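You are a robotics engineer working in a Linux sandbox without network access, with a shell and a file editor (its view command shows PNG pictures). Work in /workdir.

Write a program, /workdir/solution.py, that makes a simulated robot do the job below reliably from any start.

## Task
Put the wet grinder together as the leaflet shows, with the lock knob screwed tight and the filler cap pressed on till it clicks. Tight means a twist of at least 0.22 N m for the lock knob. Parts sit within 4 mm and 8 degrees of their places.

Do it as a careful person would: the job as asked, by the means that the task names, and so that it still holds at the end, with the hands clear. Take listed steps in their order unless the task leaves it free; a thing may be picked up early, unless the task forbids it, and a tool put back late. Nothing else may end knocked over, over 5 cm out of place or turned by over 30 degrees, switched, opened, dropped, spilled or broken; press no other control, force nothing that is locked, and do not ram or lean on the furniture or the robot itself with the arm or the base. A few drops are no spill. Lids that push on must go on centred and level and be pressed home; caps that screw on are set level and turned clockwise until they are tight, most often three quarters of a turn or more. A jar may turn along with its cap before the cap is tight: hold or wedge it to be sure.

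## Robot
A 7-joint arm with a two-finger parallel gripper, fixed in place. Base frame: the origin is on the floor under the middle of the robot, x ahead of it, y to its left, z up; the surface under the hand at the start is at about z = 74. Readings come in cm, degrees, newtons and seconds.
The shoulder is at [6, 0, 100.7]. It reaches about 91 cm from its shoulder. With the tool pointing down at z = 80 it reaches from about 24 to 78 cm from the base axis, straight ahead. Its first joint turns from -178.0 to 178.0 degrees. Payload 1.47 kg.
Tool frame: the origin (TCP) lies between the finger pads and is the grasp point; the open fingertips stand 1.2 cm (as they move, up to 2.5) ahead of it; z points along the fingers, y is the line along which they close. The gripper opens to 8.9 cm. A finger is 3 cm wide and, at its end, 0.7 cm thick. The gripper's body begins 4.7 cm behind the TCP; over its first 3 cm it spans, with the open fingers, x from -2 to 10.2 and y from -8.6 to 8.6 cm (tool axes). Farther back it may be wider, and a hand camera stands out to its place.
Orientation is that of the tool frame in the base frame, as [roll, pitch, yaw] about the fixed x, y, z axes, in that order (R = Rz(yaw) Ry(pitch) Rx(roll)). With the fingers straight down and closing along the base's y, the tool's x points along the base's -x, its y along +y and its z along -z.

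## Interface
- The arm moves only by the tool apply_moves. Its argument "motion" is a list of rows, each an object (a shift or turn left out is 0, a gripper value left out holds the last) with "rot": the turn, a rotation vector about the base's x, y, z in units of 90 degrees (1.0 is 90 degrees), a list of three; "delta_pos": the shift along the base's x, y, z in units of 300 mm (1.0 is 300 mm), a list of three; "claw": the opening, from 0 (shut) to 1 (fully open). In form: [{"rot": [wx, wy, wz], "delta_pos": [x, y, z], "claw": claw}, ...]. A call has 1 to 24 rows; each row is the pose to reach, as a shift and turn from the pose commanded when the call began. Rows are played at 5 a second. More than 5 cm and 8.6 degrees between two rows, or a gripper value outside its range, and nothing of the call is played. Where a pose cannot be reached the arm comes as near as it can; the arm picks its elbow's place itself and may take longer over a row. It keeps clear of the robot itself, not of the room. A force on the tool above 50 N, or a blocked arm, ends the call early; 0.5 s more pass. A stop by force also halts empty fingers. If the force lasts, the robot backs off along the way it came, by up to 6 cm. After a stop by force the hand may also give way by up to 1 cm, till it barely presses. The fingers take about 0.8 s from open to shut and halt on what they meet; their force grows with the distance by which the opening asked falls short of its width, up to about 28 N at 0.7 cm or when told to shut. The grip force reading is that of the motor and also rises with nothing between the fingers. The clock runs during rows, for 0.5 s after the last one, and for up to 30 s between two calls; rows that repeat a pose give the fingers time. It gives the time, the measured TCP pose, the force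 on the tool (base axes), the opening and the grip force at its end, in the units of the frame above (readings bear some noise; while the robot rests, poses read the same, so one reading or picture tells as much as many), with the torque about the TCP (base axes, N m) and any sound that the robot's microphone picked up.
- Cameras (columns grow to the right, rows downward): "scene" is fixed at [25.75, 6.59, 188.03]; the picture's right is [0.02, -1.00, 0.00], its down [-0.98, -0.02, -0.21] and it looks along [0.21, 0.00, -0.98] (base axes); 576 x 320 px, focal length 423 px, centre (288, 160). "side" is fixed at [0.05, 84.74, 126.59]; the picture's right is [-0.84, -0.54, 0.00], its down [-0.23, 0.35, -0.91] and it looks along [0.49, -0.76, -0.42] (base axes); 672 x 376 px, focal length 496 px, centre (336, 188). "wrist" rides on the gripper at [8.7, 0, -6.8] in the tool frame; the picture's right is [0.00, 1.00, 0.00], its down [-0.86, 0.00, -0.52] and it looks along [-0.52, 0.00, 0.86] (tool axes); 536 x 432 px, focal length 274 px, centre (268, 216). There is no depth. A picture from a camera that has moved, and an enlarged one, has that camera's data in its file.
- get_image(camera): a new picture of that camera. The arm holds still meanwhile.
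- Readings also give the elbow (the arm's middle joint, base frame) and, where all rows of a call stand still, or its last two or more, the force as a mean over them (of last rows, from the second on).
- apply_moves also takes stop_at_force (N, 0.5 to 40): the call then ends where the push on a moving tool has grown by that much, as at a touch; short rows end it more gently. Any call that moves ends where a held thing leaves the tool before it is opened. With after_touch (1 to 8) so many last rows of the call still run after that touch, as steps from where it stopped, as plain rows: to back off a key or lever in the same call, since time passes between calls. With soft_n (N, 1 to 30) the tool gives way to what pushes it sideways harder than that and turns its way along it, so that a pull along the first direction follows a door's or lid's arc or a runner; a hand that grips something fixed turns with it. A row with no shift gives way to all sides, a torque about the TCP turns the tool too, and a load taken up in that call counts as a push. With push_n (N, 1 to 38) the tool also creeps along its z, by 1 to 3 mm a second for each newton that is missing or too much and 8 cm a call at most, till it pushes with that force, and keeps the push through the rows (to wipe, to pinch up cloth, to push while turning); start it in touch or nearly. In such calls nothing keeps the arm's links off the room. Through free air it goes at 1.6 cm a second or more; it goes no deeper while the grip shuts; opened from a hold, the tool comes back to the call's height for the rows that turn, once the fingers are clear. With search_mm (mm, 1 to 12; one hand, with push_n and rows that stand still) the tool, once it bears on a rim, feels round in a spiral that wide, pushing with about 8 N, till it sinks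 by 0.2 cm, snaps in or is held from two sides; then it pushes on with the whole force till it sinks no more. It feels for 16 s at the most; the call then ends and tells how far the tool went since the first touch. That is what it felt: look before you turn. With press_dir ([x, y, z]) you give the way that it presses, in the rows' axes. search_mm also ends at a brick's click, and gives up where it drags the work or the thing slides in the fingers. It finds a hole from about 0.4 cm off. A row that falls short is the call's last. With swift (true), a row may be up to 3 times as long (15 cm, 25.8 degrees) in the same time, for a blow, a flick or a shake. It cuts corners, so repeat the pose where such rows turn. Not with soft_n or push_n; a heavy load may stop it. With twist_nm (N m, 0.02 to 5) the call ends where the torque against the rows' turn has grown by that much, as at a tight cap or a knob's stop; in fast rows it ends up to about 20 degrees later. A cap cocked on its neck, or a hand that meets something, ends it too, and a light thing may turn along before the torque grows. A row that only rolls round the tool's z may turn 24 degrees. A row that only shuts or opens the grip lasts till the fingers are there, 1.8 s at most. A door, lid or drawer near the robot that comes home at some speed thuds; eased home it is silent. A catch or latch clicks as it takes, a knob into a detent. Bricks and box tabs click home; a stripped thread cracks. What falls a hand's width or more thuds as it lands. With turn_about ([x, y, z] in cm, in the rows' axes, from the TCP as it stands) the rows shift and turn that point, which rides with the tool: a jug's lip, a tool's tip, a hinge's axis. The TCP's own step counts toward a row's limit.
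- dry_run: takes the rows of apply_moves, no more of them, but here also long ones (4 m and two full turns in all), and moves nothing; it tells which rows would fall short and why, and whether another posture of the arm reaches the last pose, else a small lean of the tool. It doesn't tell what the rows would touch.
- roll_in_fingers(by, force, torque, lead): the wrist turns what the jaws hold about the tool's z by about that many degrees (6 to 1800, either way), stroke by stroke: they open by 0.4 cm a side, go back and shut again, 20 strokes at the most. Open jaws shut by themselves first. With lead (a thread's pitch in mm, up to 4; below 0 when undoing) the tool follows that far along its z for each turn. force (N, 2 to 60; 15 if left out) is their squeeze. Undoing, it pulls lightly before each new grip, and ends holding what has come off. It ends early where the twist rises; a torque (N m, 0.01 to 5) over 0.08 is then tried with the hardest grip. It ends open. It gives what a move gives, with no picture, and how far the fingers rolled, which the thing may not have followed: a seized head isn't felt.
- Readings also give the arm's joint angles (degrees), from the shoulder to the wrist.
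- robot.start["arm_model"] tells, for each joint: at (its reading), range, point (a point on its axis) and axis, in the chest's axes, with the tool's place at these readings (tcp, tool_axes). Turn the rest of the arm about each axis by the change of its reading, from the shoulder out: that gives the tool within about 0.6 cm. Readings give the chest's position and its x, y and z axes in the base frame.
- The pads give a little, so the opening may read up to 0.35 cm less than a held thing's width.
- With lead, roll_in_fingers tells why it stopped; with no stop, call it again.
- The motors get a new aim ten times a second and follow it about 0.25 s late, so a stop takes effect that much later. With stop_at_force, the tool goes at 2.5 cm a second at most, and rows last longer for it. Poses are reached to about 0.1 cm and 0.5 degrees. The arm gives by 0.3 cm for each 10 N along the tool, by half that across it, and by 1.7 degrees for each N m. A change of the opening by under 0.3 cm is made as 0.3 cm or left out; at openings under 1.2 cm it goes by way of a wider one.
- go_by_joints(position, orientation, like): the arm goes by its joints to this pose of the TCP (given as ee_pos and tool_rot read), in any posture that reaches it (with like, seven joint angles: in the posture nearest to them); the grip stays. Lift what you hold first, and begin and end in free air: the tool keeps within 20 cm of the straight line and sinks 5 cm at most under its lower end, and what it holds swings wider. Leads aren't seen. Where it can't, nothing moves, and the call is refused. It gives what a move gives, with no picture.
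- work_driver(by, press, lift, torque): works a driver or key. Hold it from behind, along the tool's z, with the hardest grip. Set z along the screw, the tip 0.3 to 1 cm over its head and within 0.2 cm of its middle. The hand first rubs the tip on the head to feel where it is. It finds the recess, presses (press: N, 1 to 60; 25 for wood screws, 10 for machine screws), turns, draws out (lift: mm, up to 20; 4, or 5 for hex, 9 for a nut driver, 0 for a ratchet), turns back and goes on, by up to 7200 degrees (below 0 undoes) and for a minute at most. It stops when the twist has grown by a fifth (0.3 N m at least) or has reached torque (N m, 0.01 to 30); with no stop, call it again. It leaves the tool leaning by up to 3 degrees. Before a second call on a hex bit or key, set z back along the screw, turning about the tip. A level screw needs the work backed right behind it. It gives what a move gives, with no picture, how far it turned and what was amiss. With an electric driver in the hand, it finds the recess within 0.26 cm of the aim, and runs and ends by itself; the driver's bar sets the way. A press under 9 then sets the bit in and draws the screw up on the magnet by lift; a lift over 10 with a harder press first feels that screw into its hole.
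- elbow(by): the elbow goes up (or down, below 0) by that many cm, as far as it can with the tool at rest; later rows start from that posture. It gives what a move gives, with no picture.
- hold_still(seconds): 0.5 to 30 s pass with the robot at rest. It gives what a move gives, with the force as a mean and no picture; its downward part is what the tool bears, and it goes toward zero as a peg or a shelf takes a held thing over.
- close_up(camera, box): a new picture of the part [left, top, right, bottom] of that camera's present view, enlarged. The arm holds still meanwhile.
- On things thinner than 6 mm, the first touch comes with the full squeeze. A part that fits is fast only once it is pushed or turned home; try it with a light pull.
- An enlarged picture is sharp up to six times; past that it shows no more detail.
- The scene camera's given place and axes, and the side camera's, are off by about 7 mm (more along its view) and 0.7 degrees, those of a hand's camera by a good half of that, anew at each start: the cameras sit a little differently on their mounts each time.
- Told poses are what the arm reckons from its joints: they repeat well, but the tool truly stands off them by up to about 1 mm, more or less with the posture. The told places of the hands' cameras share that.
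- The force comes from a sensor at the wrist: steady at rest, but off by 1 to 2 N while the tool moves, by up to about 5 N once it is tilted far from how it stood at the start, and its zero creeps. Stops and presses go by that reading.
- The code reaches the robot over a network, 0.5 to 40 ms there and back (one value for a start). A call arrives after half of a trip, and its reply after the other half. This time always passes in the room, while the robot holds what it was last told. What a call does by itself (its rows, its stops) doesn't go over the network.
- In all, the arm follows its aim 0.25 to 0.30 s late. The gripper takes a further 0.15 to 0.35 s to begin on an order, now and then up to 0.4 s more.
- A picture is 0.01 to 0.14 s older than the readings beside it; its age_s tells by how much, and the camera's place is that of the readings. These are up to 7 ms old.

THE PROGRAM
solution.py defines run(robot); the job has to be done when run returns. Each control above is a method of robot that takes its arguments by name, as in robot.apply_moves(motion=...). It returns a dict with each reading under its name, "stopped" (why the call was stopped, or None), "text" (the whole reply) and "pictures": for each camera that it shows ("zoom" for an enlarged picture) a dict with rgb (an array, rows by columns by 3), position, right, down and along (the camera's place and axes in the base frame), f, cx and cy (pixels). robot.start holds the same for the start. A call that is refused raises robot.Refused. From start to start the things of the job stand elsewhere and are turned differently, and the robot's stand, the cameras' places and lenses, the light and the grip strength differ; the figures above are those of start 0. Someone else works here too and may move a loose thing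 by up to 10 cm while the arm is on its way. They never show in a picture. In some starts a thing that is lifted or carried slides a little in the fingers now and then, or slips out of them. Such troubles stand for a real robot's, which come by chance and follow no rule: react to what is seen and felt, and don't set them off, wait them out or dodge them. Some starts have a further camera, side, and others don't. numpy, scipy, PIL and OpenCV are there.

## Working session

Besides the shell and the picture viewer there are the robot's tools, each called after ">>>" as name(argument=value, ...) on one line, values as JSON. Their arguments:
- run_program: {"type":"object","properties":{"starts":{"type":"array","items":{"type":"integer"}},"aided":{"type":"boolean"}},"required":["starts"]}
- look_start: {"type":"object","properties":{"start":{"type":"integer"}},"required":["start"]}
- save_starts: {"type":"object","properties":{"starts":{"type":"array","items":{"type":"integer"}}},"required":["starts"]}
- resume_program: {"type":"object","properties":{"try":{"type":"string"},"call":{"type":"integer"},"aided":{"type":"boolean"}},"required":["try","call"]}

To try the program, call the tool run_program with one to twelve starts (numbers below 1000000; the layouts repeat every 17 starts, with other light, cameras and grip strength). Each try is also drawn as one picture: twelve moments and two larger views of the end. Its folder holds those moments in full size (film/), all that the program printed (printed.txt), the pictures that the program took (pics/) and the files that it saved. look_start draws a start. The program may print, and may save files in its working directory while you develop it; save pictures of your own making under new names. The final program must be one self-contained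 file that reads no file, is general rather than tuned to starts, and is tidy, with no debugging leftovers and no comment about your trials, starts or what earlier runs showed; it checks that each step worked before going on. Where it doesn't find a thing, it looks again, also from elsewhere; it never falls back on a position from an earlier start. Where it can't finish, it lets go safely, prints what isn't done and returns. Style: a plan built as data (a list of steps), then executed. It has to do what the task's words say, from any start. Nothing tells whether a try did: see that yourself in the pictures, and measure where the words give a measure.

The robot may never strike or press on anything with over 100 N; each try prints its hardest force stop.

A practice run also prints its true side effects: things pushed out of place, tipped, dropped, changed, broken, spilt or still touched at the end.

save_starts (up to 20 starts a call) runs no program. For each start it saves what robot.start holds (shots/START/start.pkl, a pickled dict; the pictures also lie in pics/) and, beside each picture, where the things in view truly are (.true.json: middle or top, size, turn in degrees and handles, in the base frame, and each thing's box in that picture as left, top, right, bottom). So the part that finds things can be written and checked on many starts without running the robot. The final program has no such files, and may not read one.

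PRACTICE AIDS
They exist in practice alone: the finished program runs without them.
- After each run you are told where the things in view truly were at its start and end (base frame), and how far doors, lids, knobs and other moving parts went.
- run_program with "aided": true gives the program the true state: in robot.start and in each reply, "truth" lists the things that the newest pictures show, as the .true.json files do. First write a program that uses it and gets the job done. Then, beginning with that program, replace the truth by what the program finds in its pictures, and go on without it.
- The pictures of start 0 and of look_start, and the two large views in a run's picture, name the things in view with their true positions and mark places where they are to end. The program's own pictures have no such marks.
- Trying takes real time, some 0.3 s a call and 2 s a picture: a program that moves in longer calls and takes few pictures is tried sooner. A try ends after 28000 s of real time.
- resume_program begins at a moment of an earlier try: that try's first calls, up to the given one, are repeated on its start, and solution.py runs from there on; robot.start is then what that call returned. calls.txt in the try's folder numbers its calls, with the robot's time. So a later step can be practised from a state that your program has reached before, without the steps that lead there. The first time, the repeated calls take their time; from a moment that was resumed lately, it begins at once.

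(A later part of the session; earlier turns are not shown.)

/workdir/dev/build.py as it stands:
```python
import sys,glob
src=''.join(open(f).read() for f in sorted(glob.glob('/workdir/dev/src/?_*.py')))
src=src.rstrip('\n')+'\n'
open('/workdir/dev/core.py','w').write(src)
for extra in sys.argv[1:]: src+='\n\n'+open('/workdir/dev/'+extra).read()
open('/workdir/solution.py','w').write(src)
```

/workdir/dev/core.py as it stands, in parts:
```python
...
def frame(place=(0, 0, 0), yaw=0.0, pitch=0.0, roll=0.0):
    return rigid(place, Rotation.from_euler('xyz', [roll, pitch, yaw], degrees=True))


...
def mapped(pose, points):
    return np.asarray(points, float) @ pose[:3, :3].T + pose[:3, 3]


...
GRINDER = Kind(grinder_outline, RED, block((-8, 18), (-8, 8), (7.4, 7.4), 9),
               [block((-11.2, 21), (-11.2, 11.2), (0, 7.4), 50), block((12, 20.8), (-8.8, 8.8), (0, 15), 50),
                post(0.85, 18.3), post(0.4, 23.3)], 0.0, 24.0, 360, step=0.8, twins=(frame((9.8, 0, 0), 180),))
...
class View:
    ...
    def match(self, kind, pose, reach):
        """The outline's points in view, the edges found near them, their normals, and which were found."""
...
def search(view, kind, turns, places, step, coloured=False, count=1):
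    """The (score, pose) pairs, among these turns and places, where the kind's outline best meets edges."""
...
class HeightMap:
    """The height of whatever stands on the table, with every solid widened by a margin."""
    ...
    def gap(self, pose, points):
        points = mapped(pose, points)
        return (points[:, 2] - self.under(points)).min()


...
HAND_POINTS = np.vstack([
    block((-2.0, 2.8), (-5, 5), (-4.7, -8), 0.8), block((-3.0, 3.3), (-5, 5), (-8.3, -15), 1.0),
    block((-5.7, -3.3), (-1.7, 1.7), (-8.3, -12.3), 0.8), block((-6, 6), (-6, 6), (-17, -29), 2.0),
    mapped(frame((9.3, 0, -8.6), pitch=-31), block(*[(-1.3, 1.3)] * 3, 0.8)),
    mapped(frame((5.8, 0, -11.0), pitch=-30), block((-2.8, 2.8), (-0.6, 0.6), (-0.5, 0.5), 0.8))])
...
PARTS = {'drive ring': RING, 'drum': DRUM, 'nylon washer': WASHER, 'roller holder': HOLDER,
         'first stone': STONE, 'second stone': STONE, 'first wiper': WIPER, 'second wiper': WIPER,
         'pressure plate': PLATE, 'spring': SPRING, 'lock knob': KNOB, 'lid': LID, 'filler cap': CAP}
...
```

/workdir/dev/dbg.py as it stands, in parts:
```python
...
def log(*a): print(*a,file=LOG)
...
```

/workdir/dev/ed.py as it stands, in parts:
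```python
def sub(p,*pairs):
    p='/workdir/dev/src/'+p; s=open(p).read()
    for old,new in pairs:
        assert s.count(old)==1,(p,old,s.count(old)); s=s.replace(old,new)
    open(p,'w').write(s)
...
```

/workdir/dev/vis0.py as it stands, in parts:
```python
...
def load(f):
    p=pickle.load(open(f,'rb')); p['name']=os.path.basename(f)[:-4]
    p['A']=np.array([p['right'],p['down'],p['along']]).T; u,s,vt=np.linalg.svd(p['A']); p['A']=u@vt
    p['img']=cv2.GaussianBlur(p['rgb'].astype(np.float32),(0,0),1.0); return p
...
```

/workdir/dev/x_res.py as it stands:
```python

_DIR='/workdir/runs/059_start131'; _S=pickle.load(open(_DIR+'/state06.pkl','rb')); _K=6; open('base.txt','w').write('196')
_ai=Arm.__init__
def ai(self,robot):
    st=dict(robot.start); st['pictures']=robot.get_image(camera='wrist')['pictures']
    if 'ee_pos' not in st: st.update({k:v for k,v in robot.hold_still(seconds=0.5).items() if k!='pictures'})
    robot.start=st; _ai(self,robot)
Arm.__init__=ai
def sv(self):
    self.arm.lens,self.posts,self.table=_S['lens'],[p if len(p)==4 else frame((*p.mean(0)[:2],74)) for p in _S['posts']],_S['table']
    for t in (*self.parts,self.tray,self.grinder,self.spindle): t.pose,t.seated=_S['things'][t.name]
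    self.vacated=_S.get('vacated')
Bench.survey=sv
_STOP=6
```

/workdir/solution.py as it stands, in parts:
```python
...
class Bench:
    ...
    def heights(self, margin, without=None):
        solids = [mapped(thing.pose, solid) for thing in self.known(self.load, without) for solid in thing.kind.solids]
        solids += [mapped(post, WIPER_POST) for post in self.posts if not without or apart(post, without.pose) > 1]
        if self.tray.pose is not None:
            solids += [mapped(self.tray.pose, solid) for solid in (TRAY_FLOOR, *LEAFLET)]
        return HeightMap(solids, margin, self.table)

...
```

```bash
cd /workdir/dev; cat src/f_work.py src/g_run.py
```

```text
# ---------------------------------------------------------------- the plan

PARTS = {'drive ring': RING, 'drum': DRUM, 'nylon washer': WASHER, 'roller holder': HOLDER,
         'first stone': STONE, 'second stone': STONE, 'first wiper': WIPER, 'second wiper': WIPER,
         'pressure plate': PLATE, 'spring': SPRING, 'lock knob': KNOB, 'lid': LID, 'filler cap': CAP}


@dataclass(frozen=True)
class Step:
    action: str                 # the method of Fitter that does it
    part: str
    guide: str = ''             # the thing from which the seat is measured
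    seats: tuple = ()           # poses of the part in the guide's frame; any free one will do
    entry: float = 0.0          # the part first meets the others this far above its seat
    guard: float = 4.0          # the force, in N, that counts as a touch
    play: float = 0.4           # a touch this far above the seat counts as home
    grips: tuple = ()           # in place of the kind's own
    detour: Optional['Step'] = None     # where to set the part down first if there is little room to grip it


def on_axis(height, yaw=0.0):
    return (frame(height * UP, yaw),)


def either_side(angle, radius, height):
    return tuple(frame(yaw=a) @ frame((radius, 0, height)) for a in (angle, angle + 180))


def tipped(angle, y=0.0):
    """The drum rolled about a point of its underside, in its own frame."""
    return frame((0, y, -DRUM.height), roll=angle) @ frame((0, -y, DRUM.height))


# Screwing the knob down drags the holder a little clockwise, so it is set ahead by that much.
HOLDER_SEATS = on_axis(-4.9, 3.0)
RING_ASIDE = Step('place', 'drive ring', 'spindle', (frame((0, -7.0, -14.7)),), grips=leaning(0.95, 1.0))

# A stone has small flats round it: set down on one, it does not roll off and turn the holder.  Its cradle holds it
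# on an edge between two flats.  A disturbed stone is first stood in the open, where it comes to rest on a flat;
# one that has toppled is laid there, taken aslant and turned through a right angle.
HALF_FLAT = 6.0
STONE_SEATS = tuple(seat @ frame(roll=side * HALF_FLAT) for seat in either_side(90, 5.75, -4.1) for side in (-1, 1))
STAND_ASIDE = Step('place', 'stone', 'clearing', tuple(frame(3.8 * UP, yaw) for yaw in range(0, 360, 30)))
LAY_ASIDE = Step('place', 'stone', 'clearing', on_axis(4.3))
STAND_UP = Step('place', 'stone', 'clearing', tuple(frame(3.8 * UP, pitch=pitch) for pitch in (-90, 90)),
                grips=(Grip(3.0, -48, -0.7), Grip(2.9, -56, -0.8)))

PLAN = [
    Step('survey', 'bench'),
    Step('place', 'drive ring', 'spindle', on_axis(-14.7), 15.9, detour=RING_ASIDE),
    Step('place', 'drum', 'spindle', on_axis(-6.25), 14.7, guard=8.0),
    Step('place', 'nylon washer', 'spindle', on_axis(-5.8), 6.3),
    Step('place', 'roller holder', 'spindle', HOLDER_SEATS, 10.8),
    Step('align', 'roller holder', 'spindle', HOLDER_SEATS, grips=(Grip(0.75),)),
    Step('place', 'first stone', 'roller holder', STONE_SEATS, 6.2),
    Step('place', 'second stone', 'roller holder', STONE_SEATS, 6.2),
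    Step('place', 'first wiper', 'roller holder', either_side(0, 3.6, -1.0), 3.9, guard=6.0, play=0.2),
    Step('place', 'second wiper', 'roller holder', either_side(0, 3.6, -1.0), 3.9, guard=6.0, play=0.2),
    Step('place', 'pressure plate', 'spindle', on_axis(-3.2), 4.9),
    Step('place', 'spring', 'spindle', on_axis(-1.4), 3.2),
    Step('place', 'lock knob', 'spindle', on_axis(1.66), 0.7, guard=3.0, play=0.3),
    Step('tighten', 'lock knob', 'spindle', on_axis(0.85), 0.8, grips=(Grip(1.5),)),
    Step('place', 'lid', 'spindle', on_axis(3.2), 1.5),
    Step('place', 'filler cap', 'lid', on_axis(0.3), 1.1, guard=12.0),
    Step('press', 'filler cap', 'lid', on_axis(0.3), guard=16.0),
]

TIGHT = 0.32            # N m
THREAD_LEAD = 0.125
STROKE = 240.0
FIRM_GRIP = 24.5        # N; enough to carry the drum upright
DRUM_LEAN = 24.0
RUB = 0.2
LEEWAY = 0.35           # how far from its seat a part may be seen
HUB_DEPTH = 0.18        # what looks like the washer but lies deeper than this is the drum's bare hub
IN_PLACE = (0.3, 0.3, 0.05, 0, 0, 4)        # the slack of a part whose height is known
SEATED = (0.1, 0.1, 0.4, 1, 1, 4)
ON_SHAFT = (0.03, 0.03, 0.4, 0.3, 0.3, 0)
IN_HAND = (0.1, 0.1, 0.1, 2, 2, 2)          # the slack of a part between the fingers
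SLIDING = (0.02, 0.02, 0.5, 0.3, 0.3, 0.3)  # of one that may have slid down
SHIFTING = (0.1, 0.1, 0.3, 0.5, 0.5, 0.5)   # or sideways too
SWINGING = (0.1, 0.1, 0.3, 3, 3, 2)         # and of one that may also have turned
HEAVY = (DRUM, *STONES, LID)


# ---------------------------------------------------------------- doing a step

class Fitter:
    def __init__(self, robot):
        self.things = {name: Thing(name, kind) for name, kind in PARTS.items()}
        self.bench = Bench(robot, list(self.things.values()))
        self.arm = self.bench.arm
        self.things.update(spindle=self.bench.spindle, clearing=self.bench.clearing)
        self.as_seen = None     # how the camera saw the held part when the fingers had just shut

    def next_part(self, step):
        """Of two like parts, the one nearer the grinder goes first, while its choice of seats is free."""
        return min((part for part in self.bench.parts if PARTS[step.part] in part.guises and not part.seated),
                   key=lambda part: distance(part.pose, self.bench.grinder.pose))

    def choose(self, step, part):
        """The handiest way: its cost, the turn by which the part is taken, the grip, and the seat."""
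        bench, kind, guide = self.bench, part.kind, self.things[step.guide].pose
        tight, roomy = bench.heights(0.15, part), bench.heights(0.5, part)
        fingers = np.vstack([finger_points(kind.width + more, 0.35) for more in (0.5, kind.gap)])

        def cost(tool, rise, retreat=0.0):
            if not (comfortable(tool) and reachable(lifted(tool @ frame(-retreat * UP), rise))):
                return np.inf
            if tight.gap(tool, fingers) < 0.05 or tight.gap(tool, HAND_POINTS) < 0.3:
                return np.inf
            cramped = 1.5 * (roomy.gap(tool, fingers) < 0.05) + 5 * (roomy.gap(tool, HAND_POINTS) < 0.6)
            return abs(wrist_turn(tool)) / 100 + abs(tool[2, 1]) + cramped

        seats = [seat for seat in step.seats if not any(
            other.seated and other.kind is kind and distance(other.pose, guide @ seat) < 2 for other in bench.parts)]
        seats = [swung(seat, seat[:3, 3], yaw_of(turn) * UP) for seat in seats for turn in kind.alike()]
        grips, options = step.grips or kind.grips, []
        for grip in grips:
            tool = kind.tool(grip)
            taking, turn = min(((cost(part.pose @ turn @ tool, grip.depth + 3.5), turn) for turn in kind.alike()),
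                               key=lambda option: option[0])
            placing, seat = min(((cost(guide @ seat @ tool, max(step.entry, 6.0), 3.0), seat) for seat in seats),
                                key=lambda option: option[0])
            first_choice = next(other for other in grips if other.heading == grip.heading)
            awkward = abs(grip.pitch - first_choice.pitch) / 5 + 4 * (grip.depth < 0.5)
            options.append((taking + placing + awkward, turn, grip, seat))
        return min(options, key=lambda option: option[0])

    def confirm(self, part, top_view):
        """Measure a part once more from where the hand waits above it."""
        view, kind = self.arm.look(part.place, part.kind.size), part.kind
        seen, quality = refind(view, kind, part.pose, 0.5, IN_PLACE, 3)
        pose = fit([top_view, view], kind, part.pose, kind.slack, 0.2, seeds=[part.pose, seen])[0]
        if quality < 0.45 or distance(pose, part.pose) > 0.6:
            raise Trouble('it is not where it was')
        part.pose = pose

    def pick(self, part, grip, top_view):
        bench, arm, kind, tool = self.bench, self.arm, part.kind, part.kind.tool(grip)
        above = grip.depth + (3.8 if kind is STONE else 0.0)
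        arm.grip(kind.width + kind.gap)
        bench.travel(lifted(part.pose @ tool, above + 3.0))
        if not (kind is WASHER and bench.in_drum(part.pose)):       # there the spindle hides it
            self.confirm(part, top_view)
        goal = part.pose @ tool
        arm.creep(lifted(goal, above + 1.2), 0.6)
        arm.settle(lifted(goal, above + 0.4))
        if arm.creep(goal, 0.3, force=5) and distance(arm.tool, goal) > 0.3:
            raise Trouble('the fingers met something on the way down')
        arm.grip(0)
        part.disturbed = True
        if abs(arm.opening - kind.width) > 0.35:
            raise Trouble('the fingers did not close on it')
        off = inv(arm.tool) @ goal
        bench.load, arm.holding, arm.sounds, arm.wary = part, arm.opening, '', False
        bench.held = nudge([off[0, 3], 0, off[2, 3], 0, turn_between(np.eye(4), off)[1], 0]) @ inv(tool)
        pose, quality, _ = fit([arm.look(part.place, kind.size)], kind, arm.tool @ bench.held, IN_HAND, 0.15)
        self.as_seen = inv(arm.tool) @ pose if quality > 0.4 else bench.held

    def check_hold(self, touched=False):
        """Allow for any slide of the part between the fingers: the simplest motion that explains the picture."""
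        bench, tool, kind = self.bench, self.arm.tool, self.bench.load.kind
        before, across = tool @ self.as_seen, tool[:3, 1]
        place, rising = before[:3, 3], UP - across[2] * across
        view = self.arm.look(place, kind.size + 1.0)
        view = view.toned(vivid) if kind is WIPER else view
        down, sideways = kind.slide
        plumb = place + np.arange(-down, 0.31, 0.06)[:, None] * rising
        plane = (plumb[:, None] + np.arange(-sideways, sideways + 0.01, 0.06)[:, None] * tool[:3, 0]).reshape(-1, 3)
        motions = [(1.2, [0], plumb, SLIDING)]
        if kind.swings:
            motions += [(1.4, range(-30, 31, 2), band, SWINGING) for band in np.array_split(plane, 5)]
        elif touched or kind in HEAVY:
            motions.append((1.4, [0], plane, SHIFTING))
        guesses = [(1.0, before, IN_HAND), (1.1, before, SLIDING)]
        for handicap, angles, places, slack in motions:
            turns = [nudge([0, 0, 0, *angle * across]) @ shifted(before, -place) for angle in angles]
            guesses += [(handicap, start, slack) for _, start in search(view, kind, turns, places, 0.08)]
        best, now = 0.1, before
        for handicap, start, slack in guesses:
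            pose, quality, _ = fit([view], kind, start, slack, 0.12)
            merit = quality * likeness(view, kind, pose) / handicap
            if quality > 0.4 and merit > best:
                best, now = merit, pose
        if distance(now, before) > 0.1 or kind.swings and norm(turn_between(before, now)) > 2.5:
            now = inv(tool) @ now
            bench.held, self.as_seen = now @ inv(self.as_seen) @ bench.held, now

    def overlook(self, thing, tool):
        """A close picture of a thing from above, with the hand turned as nearly like tool as it can be."""
        bench, room, bulk = self.bench, self.bench.heights(2.0), self.bench.bulk()
        for turn, far in product((0, 25, -25, 50, -50, 90, -90, 135, -135, 180), range(13, 28)):
            lookout = bench.sighting(thing.place, frame(yaw=turn) @ tool, (0, -0.44 * far, 0.9 * far))
            if comfortable(lookout) and room.gap(lookout, bulk) > 2.0:
                bench.travel(lookout)
                break
        return self.arm.look(thing.place, thing.kind.size)

    def sight(self, guide, tool):
        """Measure the guide afresh, with the hand turned as it will be at the seat."""
        pose, quality = refind(self.overlook(guide, tool), guide.kind, guide.pose,
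                               0.6, (0.3, 0.3, 0.01, 0, 0, 4 * (guide.kind is HOLDER)), 9)
        if quality < 0.5:
            raise Trouble(f'the {guide.name} is not where it was')
        guide.pose = pose

    def lift(self, part):
        """Take up the load; gives the angle by which it is tipped, which eases it for a weak grip."""
        arm, lean = self.arm, 0.0
        if part.kind is DRUM and arm.state['grasp_force'] < FIRM_GRIP:
            side = np.sign(mapped(inv(part.pose), self.bench.grinder.place)[1])
            lean, shares = side * DRUM_LEAN, (1 - np.cos(np.linspace(0, np.pi, 15)[1:])) / 2
            arm.play([part.pose @ tipped(lean * share, -10.2 * side) @ inv(part.pose) @ arm.aim for share in shares])
        arm.move(lifted(arm.aim, 2.5), 0.6)
        return lean

    def carry(self, pose):
        """Bring the held part to a pose, looking at it before it passes over anything and at the end."""
        bench, speed = self.bench, 2.0 if self.bench.load.kind in HEAVY else 3.0
        for waypoint in bench.route(pose @ inv(bench.held))[:-1][:1]:
            self.arm.move(waypoint, speed)
            self.check_hold()
        bench.travel(pose @ inv(bench.held), speed)
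        self.check_hold()

    def straighten(self, step, seat, lean):
        """Right the tipped drum as it goes over the stud, then let it rub on the shaft, which bears part of it."""
        depths = np.linspace(0.2, step.entry - 0.8, 24)
        path = [lifted(seat, step.entry - depth) @ frame((0, np.interp(depth, (6.3, 7.5), (0, RUB)), 0))
                @ tipped(np.interp(depth, (0, 4.4), (lean, 0))) @ inv(self.bench.held) for depth in depths]
        self.arm.play(path, stop_at_force=18)

    def lower(self, step, seat):
        """Go down till the part is home, feeling for the way where it catches."""
        arm, feels = self.arm, 0

        def short():
            return (arm.tool @ self.bench.held - seat)[2, 3]

        for _ in range(9):
            before = short()
            arm.creep(lifted(arm.aim, -0.45 - before), 0.2, force=step.guard)
            if short() > step.play and before - short() < 0.1:
                self.check_hold(touched=True)
                if short() > step.play:
                    if feels == 2:
                        return False
                    arm.feel(10)
                    feels += 1
            if short() <= step.play:
                return True
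        return False

    def insert(self, step, seat, lean=0.0):
        """Carry the held part over a seat and lower it; if it does not go home, draw it up again."""
        arm, over = self.arm, lifted(seat @ tipped(lean), step.entry)
        self.carry(lifted(over, self.bench.load.kind.berth + 0.5))
        over = over @ inv(self.bench.held)
        arm.move(lifted(over, 1.3), 1.0)
        arm.settle(lifted(over, 0.4))
        if lean:
            self.straighten(step, seat, lean)
        home = self.lower(step, seat)
        if not home:
            arm.creep(lifted(arm.aim, 2.5 + (over - arm.aim)[2, 3]), 0.4)
        return home

    def release(self, part, pose):
        self.arm.grip(part.kind.width + part.kind.gap)
        self.bench.load, part.pose = None, pose
        if part.kind is FLAT_STONE and abs(pose[2, 2]) < 0.5:
            part.kind, part.pose = STONE, frame(mapped(pose, -2.0 * UP), angle_of(-pose[:3, 2]))
        self.withdraw(3.0)

    def withdraw(self, height):
        if self.arm.creep(self.arm.aim @ frame((0, 0, -height)), 0.5, force=8):
            raise Trouble('the fingers caught on something')

    def sits(self, part):
        """Whether a part is seen where it should be, at a second look from above if need be."""
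        def seen(view):
            if kind is WASHER and (part.pose - fit([view], kind, part.pose, ON_SHAFT, 0.35)[0])[2, 3] > HUB_DEPTH:
                return False
            pose, quality = refind(view, kind, part.pose, 0.5, SEATED, 30 if kind is KNOB else 6)
            return quality * likeness(view, kind, pose) > least and distance(pose, part.pose) < LEEWAY

        kind, least = part.kind, {STONE: 0.1, SPRING: 0.25, KNOB: 0.25}.get(part.kind, 0.17)
        return seen(self.arm.look(part.place, kind.size + 0.5)) or seen(self.overlook(part, self.arm.tool))

    def fell_home(self, step, part):
        """Whether a part that was last seen over a seat sits there now."""
        last_seen = part.pose
        for seat in step.seats:
            part.pose = self.things[step.guide].pose @ seat
            if apart(part.pose, last_seen) < 3.0 and self.sits(part):
                return True
        part.pose = last_seen
        return False

    def next_leg(self, step, part):
        """The step itself, or what has to be done with the part before it."""
        def lies_at(leg):
            return apart(part.pose, self.things[leg.guide].pose @ leg.seats[0]) < 3.0

        if part.kind in STONES and part.disturbed:
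            self.bench.choose_clearing(part)
            if part.kind is FLAT_STONE:
                return STAND_UP if lies_at(LAY_ASIDE) else LAY_ASIDE
            if not lies_at(STAND_ASIDE):
                return STAND_ASIDE
            part.pose = frame(part.place, yaw_of(part.pose), roll=HALF_FLAT)
        if step.detour and not lies_at(step.detour) and self.choose(step, part)[0] > 1.5:
            return step.detour
        return step

    def transfer(self, step, part, top_view):
        """Take a part from where it lies to a seat."""
        bench, arm, guide, kind = self.bench, self.arm, self.things[step.guide], part.kind
        cost, turn, grip, seat = self.choose(step, part)
        if cost == np.inf:
            raise Trouble('there is no room to grip it')
        part.pose = part.pose @ turn
        self.pick(part, grip, top_view)
        lean = self.lift(part)
        for _ in range(3):
            if step.entry and kind not in (DRUM, LID):
                self.sight(guide, guide.pose @ seat @ inv(bench.held))
            if self.insert(step, guide.pose @ seat, lean):
                break
        else:
            raise Trouble('it does not go on')
        self.release(part, guide.pose @ seat)
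        arm.move(lifted(arm.aim, grip.depth + 2.0 + 3.8 * (kind is STONE)))

    def fetch(self, step, part):
        """Bring a part to its seat, by as many legs as that takes, and see that it sits there."""
        for _ in range(5):
            top_view = self.bench.locate(part)
            leg = self.next_leg(step, part)
            self.transfer(leg, part, top_view)
            if leg is step:
                break
        if leg is not step or not self.sits(part):
            raise Trouble('it does not sit in its place')

    def reach_round(self, goal, opening):
        """Bring the open fingers down round a seated part."""
        self.arm.grip(opening)
        self.bench.travel(lifted(goal, 4.0))
        self.arm.creep(lifted(goal, 2.3), 0.6)
        self.arm.settle(lifted(goal, 1.9))
        if self.arm.creep(goal, 0.3, force=5):
            raise Trouble('the fingers met something on the way down')

    # The actions of the plan.

    def survey(self, _):
        self.bench.survey()

    def place(self, step):
        part = self.next_part(step)
        if not self.fell_home(step, part):
            self.fetch(step, part)
        part.seated = True

    def align(self, step):
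        """Turn the holder within its play on the spindle till its pegs lie along the grinder."""
        arm, holder, tool, opening = self.arm, self.things[step.part], HOLDER.tool(step.grips[0]), 4.3
        seat = min((self.things[step.guide].pose @ step.seats[0] @ turn for turn in HOLDER.alike()),
                   key=lambda pose: abs(wrist_turn(pose @ tool)))
        for tolerance in (1.2, 1.2, 2.0, 3.0):
            self.sight(holder, seat @ tool)
            error = wrap(2 * (yaw_of(seat) - yaw_of(holder.pose))) / 2
            if abs(error) < tolerance:
                return
            self.reach_round(seat @ frame(yaw=-error) @ tool, opening)
            arm.grip(0)
            arm.roll(error, 1.5, twist_nm=0.5)
            arm.grip(opening)
            self.withdraw(3.0)
            holder.pose = seat
        raise Trouble('it does not stay in line')

    def tighten(self, step):
        """Turn the knob, stroke by stroke, till two strokes running end at the twist that is wanted."""
        arm, knob, stops = self.arm, self.things[step.part], 0
        seat, opening = self.things[step.guide].pose @ step.seats[0], KNOB.width + KNOB.gap
        wound = frame(seat[:3, 3], bearing(seat[:3, 3]) + 180 + STROKE / 2) @ KNOB.tool(step.grips[0])
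        self.reach_round(lifted(wound, step.entry), opening)
        for _ in range(16):
            arm.grip(0)
            angle, step_angle = (-40, 2.5) if stops else (-STROKE, 15.5)
            stopped = arm.roll(angle, step_angle, THREAD_LEAD * -angle / 360, twist_nm=TIGHT)
            stops = stops + 1 if stopped and 'torque' in arm.state['stopped'] else 0
            arm.grip(opening)
            if stops == 2:
                knob.pose = frame(seat[:3, 3], yaw_of(arm.tool))
                self.withdraw(step.grips[0].depth + 5.0)
                if not self.sits(knob):
                    raise Trouble('it jams before it is down')
                return
            arm.roll((yaw_of(wound) - yaw_of(arm.aim) + 20) % 360 - 20, 20)
        raise Trouble('the knob does not get tight')

    def press(self, step):
        """Press the cap with the fingertips if it has not clicked yet."""
        arm, cap = self.arm, self.things[step.part]
        if 'snap' in arm.sounds:
            return
        goal = hand(cap.place + fingertip(2.0) * UP, bearing(cap.place) + 180)
        arm.grip(2.0)
        self.bench.travel(lifted(goal, 3.0))
        arm.creep(lifted(goal, 0.8), 0.5)
        arm.creep(lifted(goal, -0.9), 0.1, force=step.guard)
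        self.withdraw(5.0)
        if 'snap' not in arm.sounds:
            raise Trouble('it does not click')

    # When something goes wrong.

    def untwist(self):
        """Where the arm has wound itself up, take the easy posture again, high above everything."""
        arm, joints = self.arm, self.arm.state['joint angles']
        if abs(joints[2]) > 75 or abs(joints[4]) > 110:
            top = at_ease(bearing(arm.tool[:3, 3]))
            with suppress(Trouble):
                self.bench.travel(top)
            if arm.tool[2, 3] > TABLE + 30:
                arm.unwind(top)

    def recover(self):
        """Get the hand free after a mishap, leaving the part where it can be taken again."""
        bench, arm, part = self.bench, self.arm, self.bench.load
        arm.wary = True
        if "near the robot's body" in (arm.state['stopped'] or ''):
            arm.call('elbow', by=-2)
        if part and arm.holding:
            self.untwist()
            self.check_hold(touched=True)
            if self.insert(Step('place', part.name, entry=3.0), part.pose):
                self.release(part, part.pose)
        elif part:
            pose = arm.tool @ bench.held
            self.release(part, frame((*pose[:2, 3], bench.level(part.kind, pose[:3, 3])), yaw_of(pose)))
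        else:
            arm.grip(arm.opening + 1.0)
            self.withdraw(3.0)

    def free_hand(self):
        for _ in range(3):
            with suppress(Trouble):
                self.recover()
            if not self.bench.load:
                return
        raise Trouble('the part in the hand cannot be put down')

    def carry_out(self, step):
        for _ in range(5):
            try:
                self.untwist()
                return getattr(self, step.action)(step)
            except Trouble as trouble:
                print(f'{step.action} {step.part}: {trouble}')
                self.free_hand()
        raise Trouble(f'could not {step.action} the {step.part}')

    def stand_clear(self):
        """Let go of anything still held, on whatever lies below it, and draw the hand back."""
        arm = self.arm
        if self.bench.load:
            with suppress(Trouble):
                arm.creep(lifted(arm.aim, TABLE - arm.aim[2, 3]), 0.5, force=4)
            self.release(self.bench.load, arm.tool @ self.bench.held)
        self.bench.travel(at_ease(bearing(arm.tool[:3, 3])))


def run(robot):
    fitter, undone = Fitter(robot), list(PLAN)
    try:
        while undone:
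            fitter.carry_out(undone[0])
            undone.pop(0)
    except Trouble as trouble:
        print(f'Giving up: {trouble}.  Not done: ' + ', '.join(f'{step.action} {step.part}' for step in undone))
    try:
        fitter.stand_clear()
    except Trouble as trouble:
        print(f'The hand could not be drawn back: {trouble}')
```

```bash
cd /workdir/dev; cp -r src src_076; python build.py; cp ../solution.py clean_076.py; awk 'length>120' ../solution.py | wc -l; cat lg.sh; cat x_slide.py; cat dbg.py; ./lg.sh 076:158 "STEP 7" "STEP 8" | cut -c1-220 | head -70
```

```text
0
#!/bin/bash
d=$(ls -d /workdir/runs/$(printf %03d ${1%%:*})_start$([[ $1 == *:* ]] && echo ${1##*:} || echo "*")); 
sed -n "/$2/,/$3/p" $d/log.txt | awk -v all=$4 '/^>/{sec=$2} /^[!S]|SLIDE|HELD|SEEN|chose|^> (recover|align|tighten|press)/{print;next} /^>/{if(all)print;next} /   fit/{if(sec!="locate"&&sec!="find"&&(all||sec!="check_hold"))print;next} {if(all||sec=="lower"||sec=="align"||sec=="press"||/push_n|stopped/||(sec=="pick"&&/mean force/&&$0!~/ 0\.[0-9] J/))print}' | sed -e 's/ mean force: \[[^]]*\]//' -e 's/; the commanded.*//' -e 's/the force on the tool changed by as much as was asked/FORCE/' -e "s/'stop_at_force'/sf/" -e "s/'search_mm.*-1\]//" -e 's/, /,/g' -e 's/ calls.*//' -e 's/apply //' -e 's/array//g' -e 's/ J \[[^]]*\]//' -e 's/  */ /g' | cut -c1-200
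_pk=Fitter.pick; _rng=np.random.default_rng(int(time.time()*1000)%100000)
def pick(self,part,grip,top_view):
    if part.kind is not WIPER or part.disturbed: return _pk(self,part,grip,top_view)
    dz,dx,dp=_rng.uniform(0.3,1.6),_rng.uniform(-0.7,0.7),_rng.uniform(2,17)
    nominal=inv(WIPER.tool(grip))
    for s in (1,-1):
        g=Grip(grip.depth-dz,grip.pitch+s*dp,float(np.clip(grip.offset+dx,-1.1,1.1)),grip.heading)
        if (turn_between(nominal,inv(WIPER.tool(g)))[1]>0)==(grip.heading==0): break
    _pk(self,part,g,top_view)
    b=self.bench; true=self.as_seen; E=true@inv(b.held)
    pickle.dump((COUNT[0],true,E@nominal),open('inj%03d.pkl'%COUNT[0],'wb'))
    log('  HELD injected',(b.held-nominal)[:3,3],turn_between(nominal,b.held))
    b.held,self.as_seen=nominal,E@nominal
Fitter.pick=pick

import pickle, time, traceback
np.set_printoptions(precision=2, suppress=True, linewidth=220)
LOG=open('log.txt','w',buffering=1); COUNT=[0]; TRUTH={}
def log(*a): print(*a,file=LOG)
_vinit=View.__init__
def _init(self,picture,mount,tool=None,opening=0.0):
    _vinit(self,picture,mount,tool,opening); COUNT[0]+=1; self.id=COUNT[0]
    d={k:v for k,v in picture.items() if k!='rgb'}; d['jpg']=cv2.imencode('.jpg',picture['rgb'],[1,95])[1]
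    pickle.dump((d,mount,tool,opening),open('v%03d.pkl'%self.id,'wb'))
View.__init__=_init
NAMES={id(v):k for k,v in list(globals().items()) if isinstance(v,Kind)}
_lk=likeness
def likeness(view,kind,pose,coloured=False):
    r=_lk(view,kind,pose,coloured); LK[0]=r; return r
LK=[0]
FITS=open('fits.pkl','wb')
def show(p): return '%s y%.1f t%.1f'%(p[:3,3],yaw_of(p),np.degrees(np.arccos(min(1,abs(p[2,2])))))
_fit=fit
def fit(views,kind,pose,*a,**k):
    r=_fit(views,kind,pose,*a,**k); n=NAMES.get(id(kind),'?')
    log('   fit',n,[v.id for v in views],show(r[0]),'d',(r[0]-pose)[:3,3],'q%.2f'%r[1])
    pickle.dump((n,[v.id for v in views],pose,r),FITS); FITS.flush()
    return r
_call=Arm.call; NCALL=[0]
def call(self,control,aim=None,**k):
    NCALL[0]+=1
    try: return _call(self,control,aim,**k)
    finally:
        r=self.state; extra=[l for l in r['text'].split('\n') if not l.startswith(('time_s','ee_pos','tool_rot','force:','moment','width','grasp_f','joint','elbow','chest'))]
        log('  ',r['time_s'],control[:5],len(k.get('motion',[])),{a:b for a,b in k.items() if a not in('motion','like','position','orientation')} or '',r['ee_pos'],r['tool_rot'],'F',r['force'],'M',r['moment'],'w',r['width'],r['grasp_force'],'J',np.round(r['joint angles']).astype(int)[[2,4,6]],' '.join(extra)[:200])
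Arm.call=call
def traced(cls,name):
    f=getattr(cls,name)
    def g(self,*a,**k):
        log('>',name,*[getattr(x,'part',None) or getattr(x,'name','') for x in a if isinstance(x,(Step,Thing))],'calls',NCALL[0],'views',COUNT[0])
        h0=self.bench.held if name=='check_hold' else None
        try: r=f(self,*a,**k)
        except Trouble as e: log('!',name,e,'lk %.2f'%LK[0]); raise
        if name=='sits': log('  SEEN',r,'lk %.2f'%LK[0])
        if name=='choose': log('  chose',round(r[0],2),yaw_of(r[1]).round(),r[2],yaw_of(r[3]).round())
        if name=='check_hold' and self.bench.held is not h0: log('  SLIDE',self.bench.load.name,(self.bench.held-h0)[:3,3],turn_between(h0,self.bench.held))
        if name=='pick':
            b=self.bench
            log('  HELD',b.load.name,name,b.held[:3,3],'seen-held',None if self.as_seen is None else ((self.as_seen-b.held)[:3,3],turn_between(b.held,self.as_seen)))
        if name=='see_held' and r is not None and len(a)>1: log('  SLIDE',self.bench.load.name,(r-a[0])[:3,3],turn_between(a[0],r))
        if name=='calibrate': log('  mount',self.arm.lens[:3,3],self.spindle.place)
        return r
    setattr(cls,name,g)
_carry=Fitter.carry_out
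def carry_out(self,step):
    b=self.bench; k=PLAN.index(step)-1
    if k<0: return _carry(self,step)
    if k<globals().get('_K',0): return
    if k>globals().get('_STOP',99): raise Trouble('stop')
    pickle.dump(dict(things={n:(t.pose,t.seated) for n,t in {**self.things,'tray':b.tray,'grinder':b.grinder}.items()},lens=b.arm.lens,posts=b.posts,table=b.table,vacated=b.vacated),open('state%02d.pkl'%k,'wb'))
    log('STEP',k,step.action,step.part,'robot calls',RC[0])
    return _carry(self,step)
Fitter.carry_out=carry_out
RC=[0]
class Counting:
    def __init__(s,r): s._r=r
    def __getattr__(s,n):
        f=getattr(s._r,n)
        if n in('start','Refused'): return f
        def g(**k): RC[0]+=1; return f(**k)
        return g
for n in 'recover transfer choose pick check_hold sight lift straighten lower align tighten press release sits'.split(): traced(Fitter,n)
for n in 'survey calibrate locate find'.split(): traced(Bench,n)
_run=run
def run(robot):
    try: _run(Counting(robot))
    except Exception: traceback.print_exc(file=LOG); print(traceback.format_exc()[-400:])ls: cannot access '/workdir/runs/062_start158': No such file or directory
sed: can't read /log.txt: No such file or directory
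```

```bash
cd /workdir/dev; ./lg.sh 76:158 "STEP 7" "STEP 8" | cut -c1-200 | head -90
```

```text
STEP 7 place first wiper robot
 chose 2.18 0.0 Grip(depth=2.3,pitch=0,offset=-0.6,heading=180,roll=0.0) -180.0
 fit WIPER [65] [49.26 17.32 81.13] y-45.5 t0.0 d [-0.02 -0.01 0.01] q0.88
 fit WIPER [64,65] [49.23 17.36 81.02] y-45.2 t0.0 d [ 0.01 -0.02 -0.1 ] q0.72
 423.9 2 [48.83,17.79,82.24] [-179.8,-15.8,-45.5] F [0.4,0.0,0.1] M [-0.02,0.08,0.0] w 1.51 27.8
 fit WIPER [66] [49.29 17.33 81.07] y-45.6 t0.4 d [ 0.05 -0.04 0.05] q0.70
 HELD second wiper pick [0.23 0. 1.33] seen-held (([ 0.07,-0. ,-0.03]),([-0.1 , 0.37, 0.17]))
 HELD injected [0.83 0. 1.13] [ 0. -15.8 -0. ]
 fit HOLDER [67] [32.82 30.98 92.46] y-132.4 t0.0 d [ 0.02 -0. 0. ] q0.94
 SLIDE second wiper [0.81 0.03 1.13] [ -0.09 -15.02 -0.55]
 452.3 24 {sf: 6.0} [34.89,33.23,93.31] [-179.7,-15.0,47.0] F [0.2,-0.1,0.2] M [-0.03,0.07,0.03] w 1.47 28.3 stopped in row 22: FORCE
 453.5 6 {sf: 6.0} [34.9,33.23,93.31] [-179.7,-15.0,46.9] F [0.4,0.3,-0.3] M [-0.06,0.07,0.01] w 1.47 27.5 stopped in row 4: FORCE
 471.4 2 {'push_n': 10,} [34.88,32.95,93.35] [-179.8,-16.1,45.4] F [10.6,1.4,8.6] M [-0.16,0.39,0.11] w 1.47 27.9 the tool went since the first touch: [-0.01,-0.31,0.05]
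 472.6 6 {sf: 6.0} [34.89,32.97,93.35] [-179.8,-16.1,45.5] F [1.1,0.3,1.6] M [-0.06,0.09,0.03] w 1.47 27.8 stopped in row 4: FORCE
 486.1 2 {'push_n': 10,} [34.93,33.04,93.34] [179.9,-15.6,46.9] F [-0.4,-0.1,1.4] M [-0.07,0.07,0.0] w 1.47 27.8 the tool went since the first touch: [0.03,0.07,-0.03] stops so far: 1,the hardest at 5
 487.2 6 {sf: 6.0} [34.93,33.05,93.35] [179.9,-15.7,46.9] F [0.0,-0.1,0.4] M [-0.06,0.07,0.0] w 1.47 27.9 stops so far: 1,the hardest at 50 N stopped in row 3: FORCE
 fit HOLDER [73] [32.86 30.94 92.46] y-133.1 t0.0 d [-0.02 0.03 0. ] q0.97
 513.3 24 {sf: 6.0} [34.89,33.21,93.31] [-179.8,-15.1,46.4] F [0.3,-0.1,0.3] M [-0.02,0.09,0.04] w 1.47 28.5 stops so far: 1,the hardest at 50 N stopped in row 22: FORCE
 514.6 6 {sf: 6.0} [34.92,33.2,93.31] [-179.8,-15.1,46.3] F [0.7,0.0,0.4] M [-0.02,0.13,0.03] w 1.47 28.3 stops so far: 1,the hardest at 50 N stopped in row 4: FORCE
 530.7 2 {'push_n': 10,} [35.01,32.9,93.33] [-179.9,-15.2,43.3] F [1.2,1.2,1.6] M [-0.06,0.14,0.08] w 1.47 28.0 the tool went since the first touch: [0.07,-0.33,0.0] stops so far: 1,the hardest at 50 
 531.9 6 {sf: 6.0} [35.02,32.9,93.33] [-179.9,-15.2,43.3] F [0.8,0.4,1.0] M [-0.02,0.11,0.05] w 1.47 28.2 stops so far: 1,the hardest at 50 N stopped in row 3: FORCE
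 549.9 2 {'push_n': 10,} [35.15,32.74,93.33] [-179.6,-15.5,40.6] F [5.9,5.2,-0.1] M [0.07,0.07,0.06] w 1.47 27.6 the tool went since the first touch: [0.11,-0.15,0.01] stops so far: 1,the hardest at 5
 551.1 6 {sf: 6.0} [35.15,32.75,93.33] [-179.7,-15.3,40.7] F [3.5,4.9,-0.9] M [0.06,0.06,0.02] w 1.47 28.1 stops so far: 1,the hardest at 50 N stopped in row 4: FORCE
 fit HOLDER [79] [32.81 30.87 92.46] y-134.8 t0.0 d [ 0.01 -0.01 0. ] q0.90
 578.4 24 {sf: 6.0} [34.9,33.07,93.3] [-180.0,-15.2,44.7] F [0.4,0.2,0.2] M [-0.07,0.09,0.02] w 1.47 27.8 stops so far: 1,the hardest at 50 N stopped in row 22: FORCE
 579.6 6 {sf: 6.0} [34.91,33.07,93.3] [-180.0,-15.2,44.7] F [0.4,0.2,-0.4] M [-0.03,0.06,0.02] w 1.47 27.7 stops so far: 1,the hardest at 50 N stopped in row 4: FORCE
 597.6 2 {'push_n': 10,} [34.91,32.99,93.31] [-179.9,-15.1,45.0] F [-2.4,0.9,8.5] M [-0.22,0.1,-0.17] w 1.47 28.2 the tool went since the first touch: [-0.02,-0.12,-0.02] stops so far: 1,the hardest a
 598.7 6 {sf: 6.0} [34.91,32.99,93.31] [-179.5,-15.2,44.6] F [0.5,1.4,0.0] M [-0.02,0.02,0.01] w 1.47 27.7 stops so far: 1,the hardest at 50 N stopped in row 3: FORCE
 616.6 2 {'push_n': 10,} [35.01,33.29,93.2] [179.2,-13.8,47.8] F [-3.9,4.4,6.1] M [-0.75,0.39,-0.18] w 1.47 27.9 the tool went since the first touch: [0.06,0.31,-0.12] stops so far: 1,the hardest at 5
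 617.6 5 {sf: 6.0} [35.02,33.27,93.18] [179.1,-13.6,47.8] F [-2.9,2.3,1.9] M [-0.38,0.18,-0.11] w 1.47 28.0 stops so far: 1,the hardest at 50 N stopped in row 2: FORCE
! transfer it does not go on lk 0.48
> recover
 654.9 20 {sf: 4.0} [48.93,17.79,84.87] [-179.8,-15.2,-45.9] F [0.4,-0.2,0.2] M [0.03,0.08,-0.01] w 1.47 27.8 stops so far: 1,the hardest at 50 N stopped in row 7: FORCE
 655.9 16 {sf: 4.0} [48.94,17.8,84.87] [-179.8,-15.2,-45.9] F [0.2,-0.1,0.4] M [0.0,0.07,0.0] w 1.47 28.0 stops so far: 1,the hardest at 50 N stopped in row 3: FORCE
 662.6 2 {'push_n': 10,} [48.71,17.85,82.25] [-179.8,-16.2,-45.9] F [0.2,-0.1,0.5] M [0.0,0.08,0.0] w 1.47 28.1 the tool went since the first touch: [-0.2,0.04,-2.6] stops so far: 1,the hardest at 50 
 chose 2.21 0.0 Grip(depth=2.3,pitch=0,offset=-0.6,heading=180,roll=0.0) -180.0
 fit WIPER [91] [49.21 17.41 81.12] y-45.8 t0.0 d [-0.03 0.04 -0.03] q0.98
 fit WIPER [90,91] [49.19 17.43 81.06] y-46.0 t0.0 d [ 0.01 -0. -0.09] q0.94
 685.4 2 [49.62,16.95,81.3] [180.0,0.1,-45.8] F [0.3,-0.1,-0.2] M [0.0,0.06,0.02] w 1.47 28.0 stops so far: 1,the hardest at 50 N
 fit WIPER [92] [49.17 17.38 81.06] y-45.7 t0.4 d [-0. -0.03 -0.01] q0.79
 HELD second wiper pick [-0.64 0. 0.24] seen-held (([0.02,0.02,0.01]),([ 0.21,-0.32,-0.11]))
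 fit HOLDER [93] [32.92 30.95 92.46] y-134.8 t0.0 d [-0.01 0.02 0. ] q0.91
 713.9 24 {sf: 6.0} [35.94,33.91,91.79] [180.0,-0.1,44.9] F [0.1,-0.3,0.6] M [-0.01,0.06,0.02] w 1.47 27.5 stops so far: 1,the hardest at 50 N stopped in row 24: FORCE
 fit WIPER [96] [35.5 33.48 91.47] y44.8 t0.2 d [-0.02 -0.02 0.01] q0.83
 SEEN True lk 0.67
STEP 8 place second wiper robot
```

```bash
cd /workdir/dev; cat > t50.py <<'EOF'
import pickle,glob,re,sys
from core import *
np.set_printoptions(precision=2,suppress=True)
for d in sorted(glob.glob('/workdir/runs/07[1-6]_start*')):
    try: L=open(d+'/log.txt').read().split('\n')
    except Exception: continue
    k=None
    prev=None
    for l in L:
        m=re.match(r'STEP (\d+)',l)
        if m: k=int(m[1])
        m=re.search(r"(\[[-\d., ]+\]) (\[[-\d., ]+\]) F",l)
        if not m: continue
        if 'push_n' in l and prev is not None:
            st=pickle.load(open(d+'/state%02d.pkl'%k,'rb'))
            g=st['things']['grinder'][0]
            sol=[mapped(g,s) for s in GRINDER.solids]
            for n,(p,seated) in st['things'].items():
                if n in PARTS and seated: sol+=[mapped(p,s) for s in PARTS[n].solids]
            hm=HeightMap(sol,0.15,st['table'])
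            pos,rot=prev
            tool=frame(pos,rot[2],rot[1],rot[0])
            print(d[-12:],k,pos,rot,'gap %.2f'%hm.gap(tool,HAND_POINTS), re.search(r'first touch: (\[.*?\])',l)[1] if 'first touch' in l else '')
        prev=eval(m[1]),eval(m[2])
EOF
python t50.py
```

```text
075_start147 7 [47.66, -28.67, 96.55] [-179.6, -0.3, -40.5] gap 7.53 [0.09, -0.16, -3.79]
075_start150 3 [25.98, 41.92, 93.7] [-179.7, -0.1, 49.6] gap 1.10 [-0.02, -0.13, 0.0]
075_start154 8 [37.12, 17.16, 93.41] [179.9, 16.1, 7.0] gap 0.07 [-0.09, -0.13, 0.02]
075_start154 8 [37.03, 17.08, 93.4] [179.7, 14.9, 6.2] gap 0.13 [-0.2, -0.02, 0.0]
075_start154 8 [38.51, -6.37, 85.41] [175.6, 36.2, 88.3] gap -7.56 [0.21, 0.13, -2.65]
075_start154 8 [38.76, -6.21, 82.74] [175.6, 37.8, 88.3] gap -10.69 [0.17, -0.24, -1.83]
075_start155 8 [30.62, -28.05, 93.19] [-179.8, 10.3, -43.5] gap 0.01 [-0.27, 0.11, -0.11]
076_start156 3 [22.17, 45.23, 94.01] [-180.0, 0.1, 47.0] gap 1.44 [-0.03, -0.04, -0.56]
076_start158 7 [34.9, 33.23, 93.31] [-179.7, -15.0, 46.9] gap -0.03 [-0.01, -0.31, 0.05]
076_start158 7 [34.89, 32.97, 93.35] [-179.8, -16.1, 45.5] gap -0.05 [0.03, 0.07, -0.03]
076_start158 7 [34.92, 33.2, 93.31] [-179.8, -15.1, 46.3] gap -0.03 [0.07, -0.33, 0.0]
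076_start158 7 [35.02, 32.9, 93.33] [-179.9, -15.2, 43.3] gap -0.02 [0.11, -0.15, 0.01]
076_start158 7 [34.91, 33.07, 93.3] [-180.0, -15.2, 44.7] gap -0.05 [-0.02, -0.12, -0.02]
076_start158 7 [34.91, 32.99, 93.31] [-179.5, -15.2, 44.6] gap -0.04 [0.06, 0.31, -0.12]
076_start158 7 [48.94, 17.8, 84.87] [-179.8, -15.2, -45.9] gap 6.19 [-0.2, 0.04, -2.6]
076_start159 5 [29.88, 32.66, 91.69] [179.9, 0.1, -36.7] gap 4.87 [0.14, -0.05, -0.66]
076_start159 5 [30.05, 32.66, 90.96] [179.9, 0.2, -38.6] gap 4.14 [0.05, -0.09, -1.26]
076_start159 7 [35.64, 31.94, 93.37] [-179.9, -16.1, 50.5] gap 0.02 [-0.02, -0.06, 0.0]
076_start159 7 [35.62, 31.9, 93.37] [-179.9, -16.8, 49.6] gap -0.02 [0.04, 0.12, 0.0]
076_start159 7 [35.63, 32.01, 93.4] [-179.9, -16.4, 50.2] gap 0.03 [-0.14, -0.02, 0.02]
076_start159 7 [35.49, 32.01, 93.38] [179.8, -17.0, 51.2] gap -0.02 [0.08, -0.14, 0.05]
076_start159 7 [35.62, 31.95, 93.34] [-179.6, -15.8, 49.8] gap 0.00 [0.09, -0.11, 0.0]
076_start159 7 [35.75, 31.83, 93.3] [179.7, -15.7, 49.0] gap -0.03 [-0.05, 0.06, -0.02]
076_start159 7 [48.78, 16.7, 84.1] [-179.8, -16.1, -45.5] gap 5.29 [-0.28, 0.0, -2.6]
076_start160 7 [50.7, 11.62, 92.68] [-180.0, -13.3, 5.5] gap -0.57 [0.03, -0.47, -0.28]
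```

```bash
cd /workdir/dev; python - <<'EOF'
from ed import *
sub('f_work.py',
('''        """Go down till the part is home, feeling for the way where it catches."""
''','''        """Go down till the part is home, feeling for the way where the part, and not the hand, catches."""
'''),
('''                    if feels == 2:
''','''                    if feels == 2 or self.bench.heights(0.15).gap(arm.tool, HAND_POINTS) < 0.3:
'''))
EOF
diff -r src src_076; python build.py dbg.py x_slide.py; python -c "import ast;ast.parse(open('/workdir/solution.py').read())"
```

```text
diff -r src/f_work.py src_076/f_work.py
235c235
<         """Go down till the part is home, feeling for the way where the part, and not the hand, catches."""
---
>         """Go down till the part is home, feeling for the way where it catches."""
247c247
<                     if feels == 2 or self.bench.heights(0.15).gap(arm.tool, HAND_POINTS) < 0.3:
---
>                     if feels == 2:
```

```bash
cd /workdir/dev; cat resume.py; sed -e 's/_rng.uniform(2,17)/_rng.uniform(13,16)/' -e 's/_rng.uniform(0.3,1.6)/_rng.uniform(0.3,0.8)/' x_slide.py > x_slide2.py; ls ../runs | tail -12
```

```text
import sys,glob,re,subprocess
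r,k=sys.argv[1],int(sys.argv[2]); a,_,b=r.partition(':'); d=glob.glob('/workdir/runs/%03d_start%s'%(int(a),b or '*'))[0]
n=int(re.search(r'STEP %d .* robot calls (\d+)'%k,open(d+'/log.txt').read()).group(1))
import os
base=int(open(d+'/base.txt').read()) if os.path.exists(d+'/base.txt') else 0
n+=base
open('/workdir/dev/x_res.py','w').write("""
_DIR='%s'; _S=pickle.load(open(_DIR+'/state%02d.pkl','rb')); _K=%d; open('base.txt','w').write('%d')
_ai=Arm.__init__
def ai(self,robot):
    st=dict(robot.start); st['pictures']=robot.get_image(camera='wrist')['pictures']
    if 'ee_pos' not in st: st.update({k:v for k,v in robot.hold_still(seconds=0.5).items() if k!='pictures'})
    robot.start=st; _ai(self,robot)
Arm.__init__=ai
def sv(self):
    self.arm.lens,self.posts,self.table=_S['lens'],[p if len(p)==4 else frame((*p.mean(0)[:2],74)) for p in _S['posts']],_S['table']
    for t in (*self.parts,self.tray,self.grinder,self.spindle): t.pose,t.seated=_S['things'][t.name]
    self.vacated=_S.get('vacated')
Bench.survey=sv
_STOP=%s
"""%(d,k,k,n,os.environ.get("STOP",99)))
subprocess.run(['python','/workdir/dev/build.py','dbg.py','x_res.py']+sys.argv[3:])
print(d[9:],n, open(d+'/calls.txt').read().count('\n'))
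075_start154
075_start155
076_start146
076_start154
076_start156
076_start157
076_start158
076_start159
076_start160
076_start161
076_start162
076_start163
```

```bash
cd /workdir/dev; STOP=8 python resume.py 76:159 7 x_slide2.py
```

```text
runs/076_start159 233 601
```

>>> resume_program(try="runs/076_start159", call=233)

```text
start 159: the program ran to its end; ended at 681 s after 149 calls; force stops 0; side effects: none; picture: runs/077_start159/film.png
truly, at the start (base frame, cm): wet grinder middle [37.0, 33.5, 85.6], turned -40.0 degrees; drive ring middle [62.4, 27.0, 75.0], turned -45.0 degrees; grinder drum middle [13.5, 49.5, 79.4], turned -49.0 degrees; nylon washer middle [70.6, 19.0, 75.4], turned -45.0 degrees; roller holder middle [57.2, 19.6, 77.3], turned -45.0 degrees; roller stone middle [45.9, 9.7, 78.2], turned -45.0 degrees; batter wiper middle [51.0, 14.4, 77.7], turned -135.0 degrees; roller stone middle [52.5, 3.1, 78.2], turned -45.0 degrees; batter wiper middle [56.7, 8.8, 77.7], turned -135.0 degrees; pressure plate middle [64.1, 13.5, 75.2], turned -45.0 degrees; steel spring middle [66.6, 22.3, 75.3], turned -45.0 degrees; drum lid middle [32.6, 69.3, 77.9], turned -43.0 degrees; lock knob middle [68.0, 32.0, 75.5], turned -45.0 degrees; filler cap middle [74.6, 25.1, 75.1], turned -45.0 degrees; teal tray middle [60.0, 16.8, 76.7], turned -45.0 degrees
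truly, at the end (base frame, cm): wet grinder middle [37.0, 33.5, 85.6], turned -40.0 degrees; drive ring middle [33.9, 29.7, 82.1], turned -139.0 degrees; grinder drum middle [33.9, 29.7, 88.1], turned -100.0 degrees; nylon washer middle [33.8, 29.7, 91.3], turned -41.0 degrees; roller holder middle [33.9, 29.7, 89.4], turned -39.0 degrees; roller stone middle [30.0, 32.8, 88.3], turned 141.0 degrees; batter wiper middle [37.7, 34.4, 88.1], turned -39.0 degrees; roller stone middle [37.9, 26.5, 88.3], turned -39.0 degrees; batter wiper middle [30.1, 25.0, 88.1], turned 141.0 degrees; pressure plate middle [64.1, 13.4, 75.2], turned -45.0 degrees; steel spring middle [66.6, 22.2, 75.3], turned -45.0 degrees; drum lid middle [32.6, 69.3, 77.9], turned -43.0 degrees; lock knob middle [68.0, 32.0, 75.5], turned -45.0 degrees; filler cap middle [74.6, 25.1, 75.1], turned -45.0 degrees
place second wiper: it does not go on
Giving up: stop.  Not done: place pressure plate, place spring, place lock knob, tighten lock knob, place lid, place filler cap, press filler cap
```

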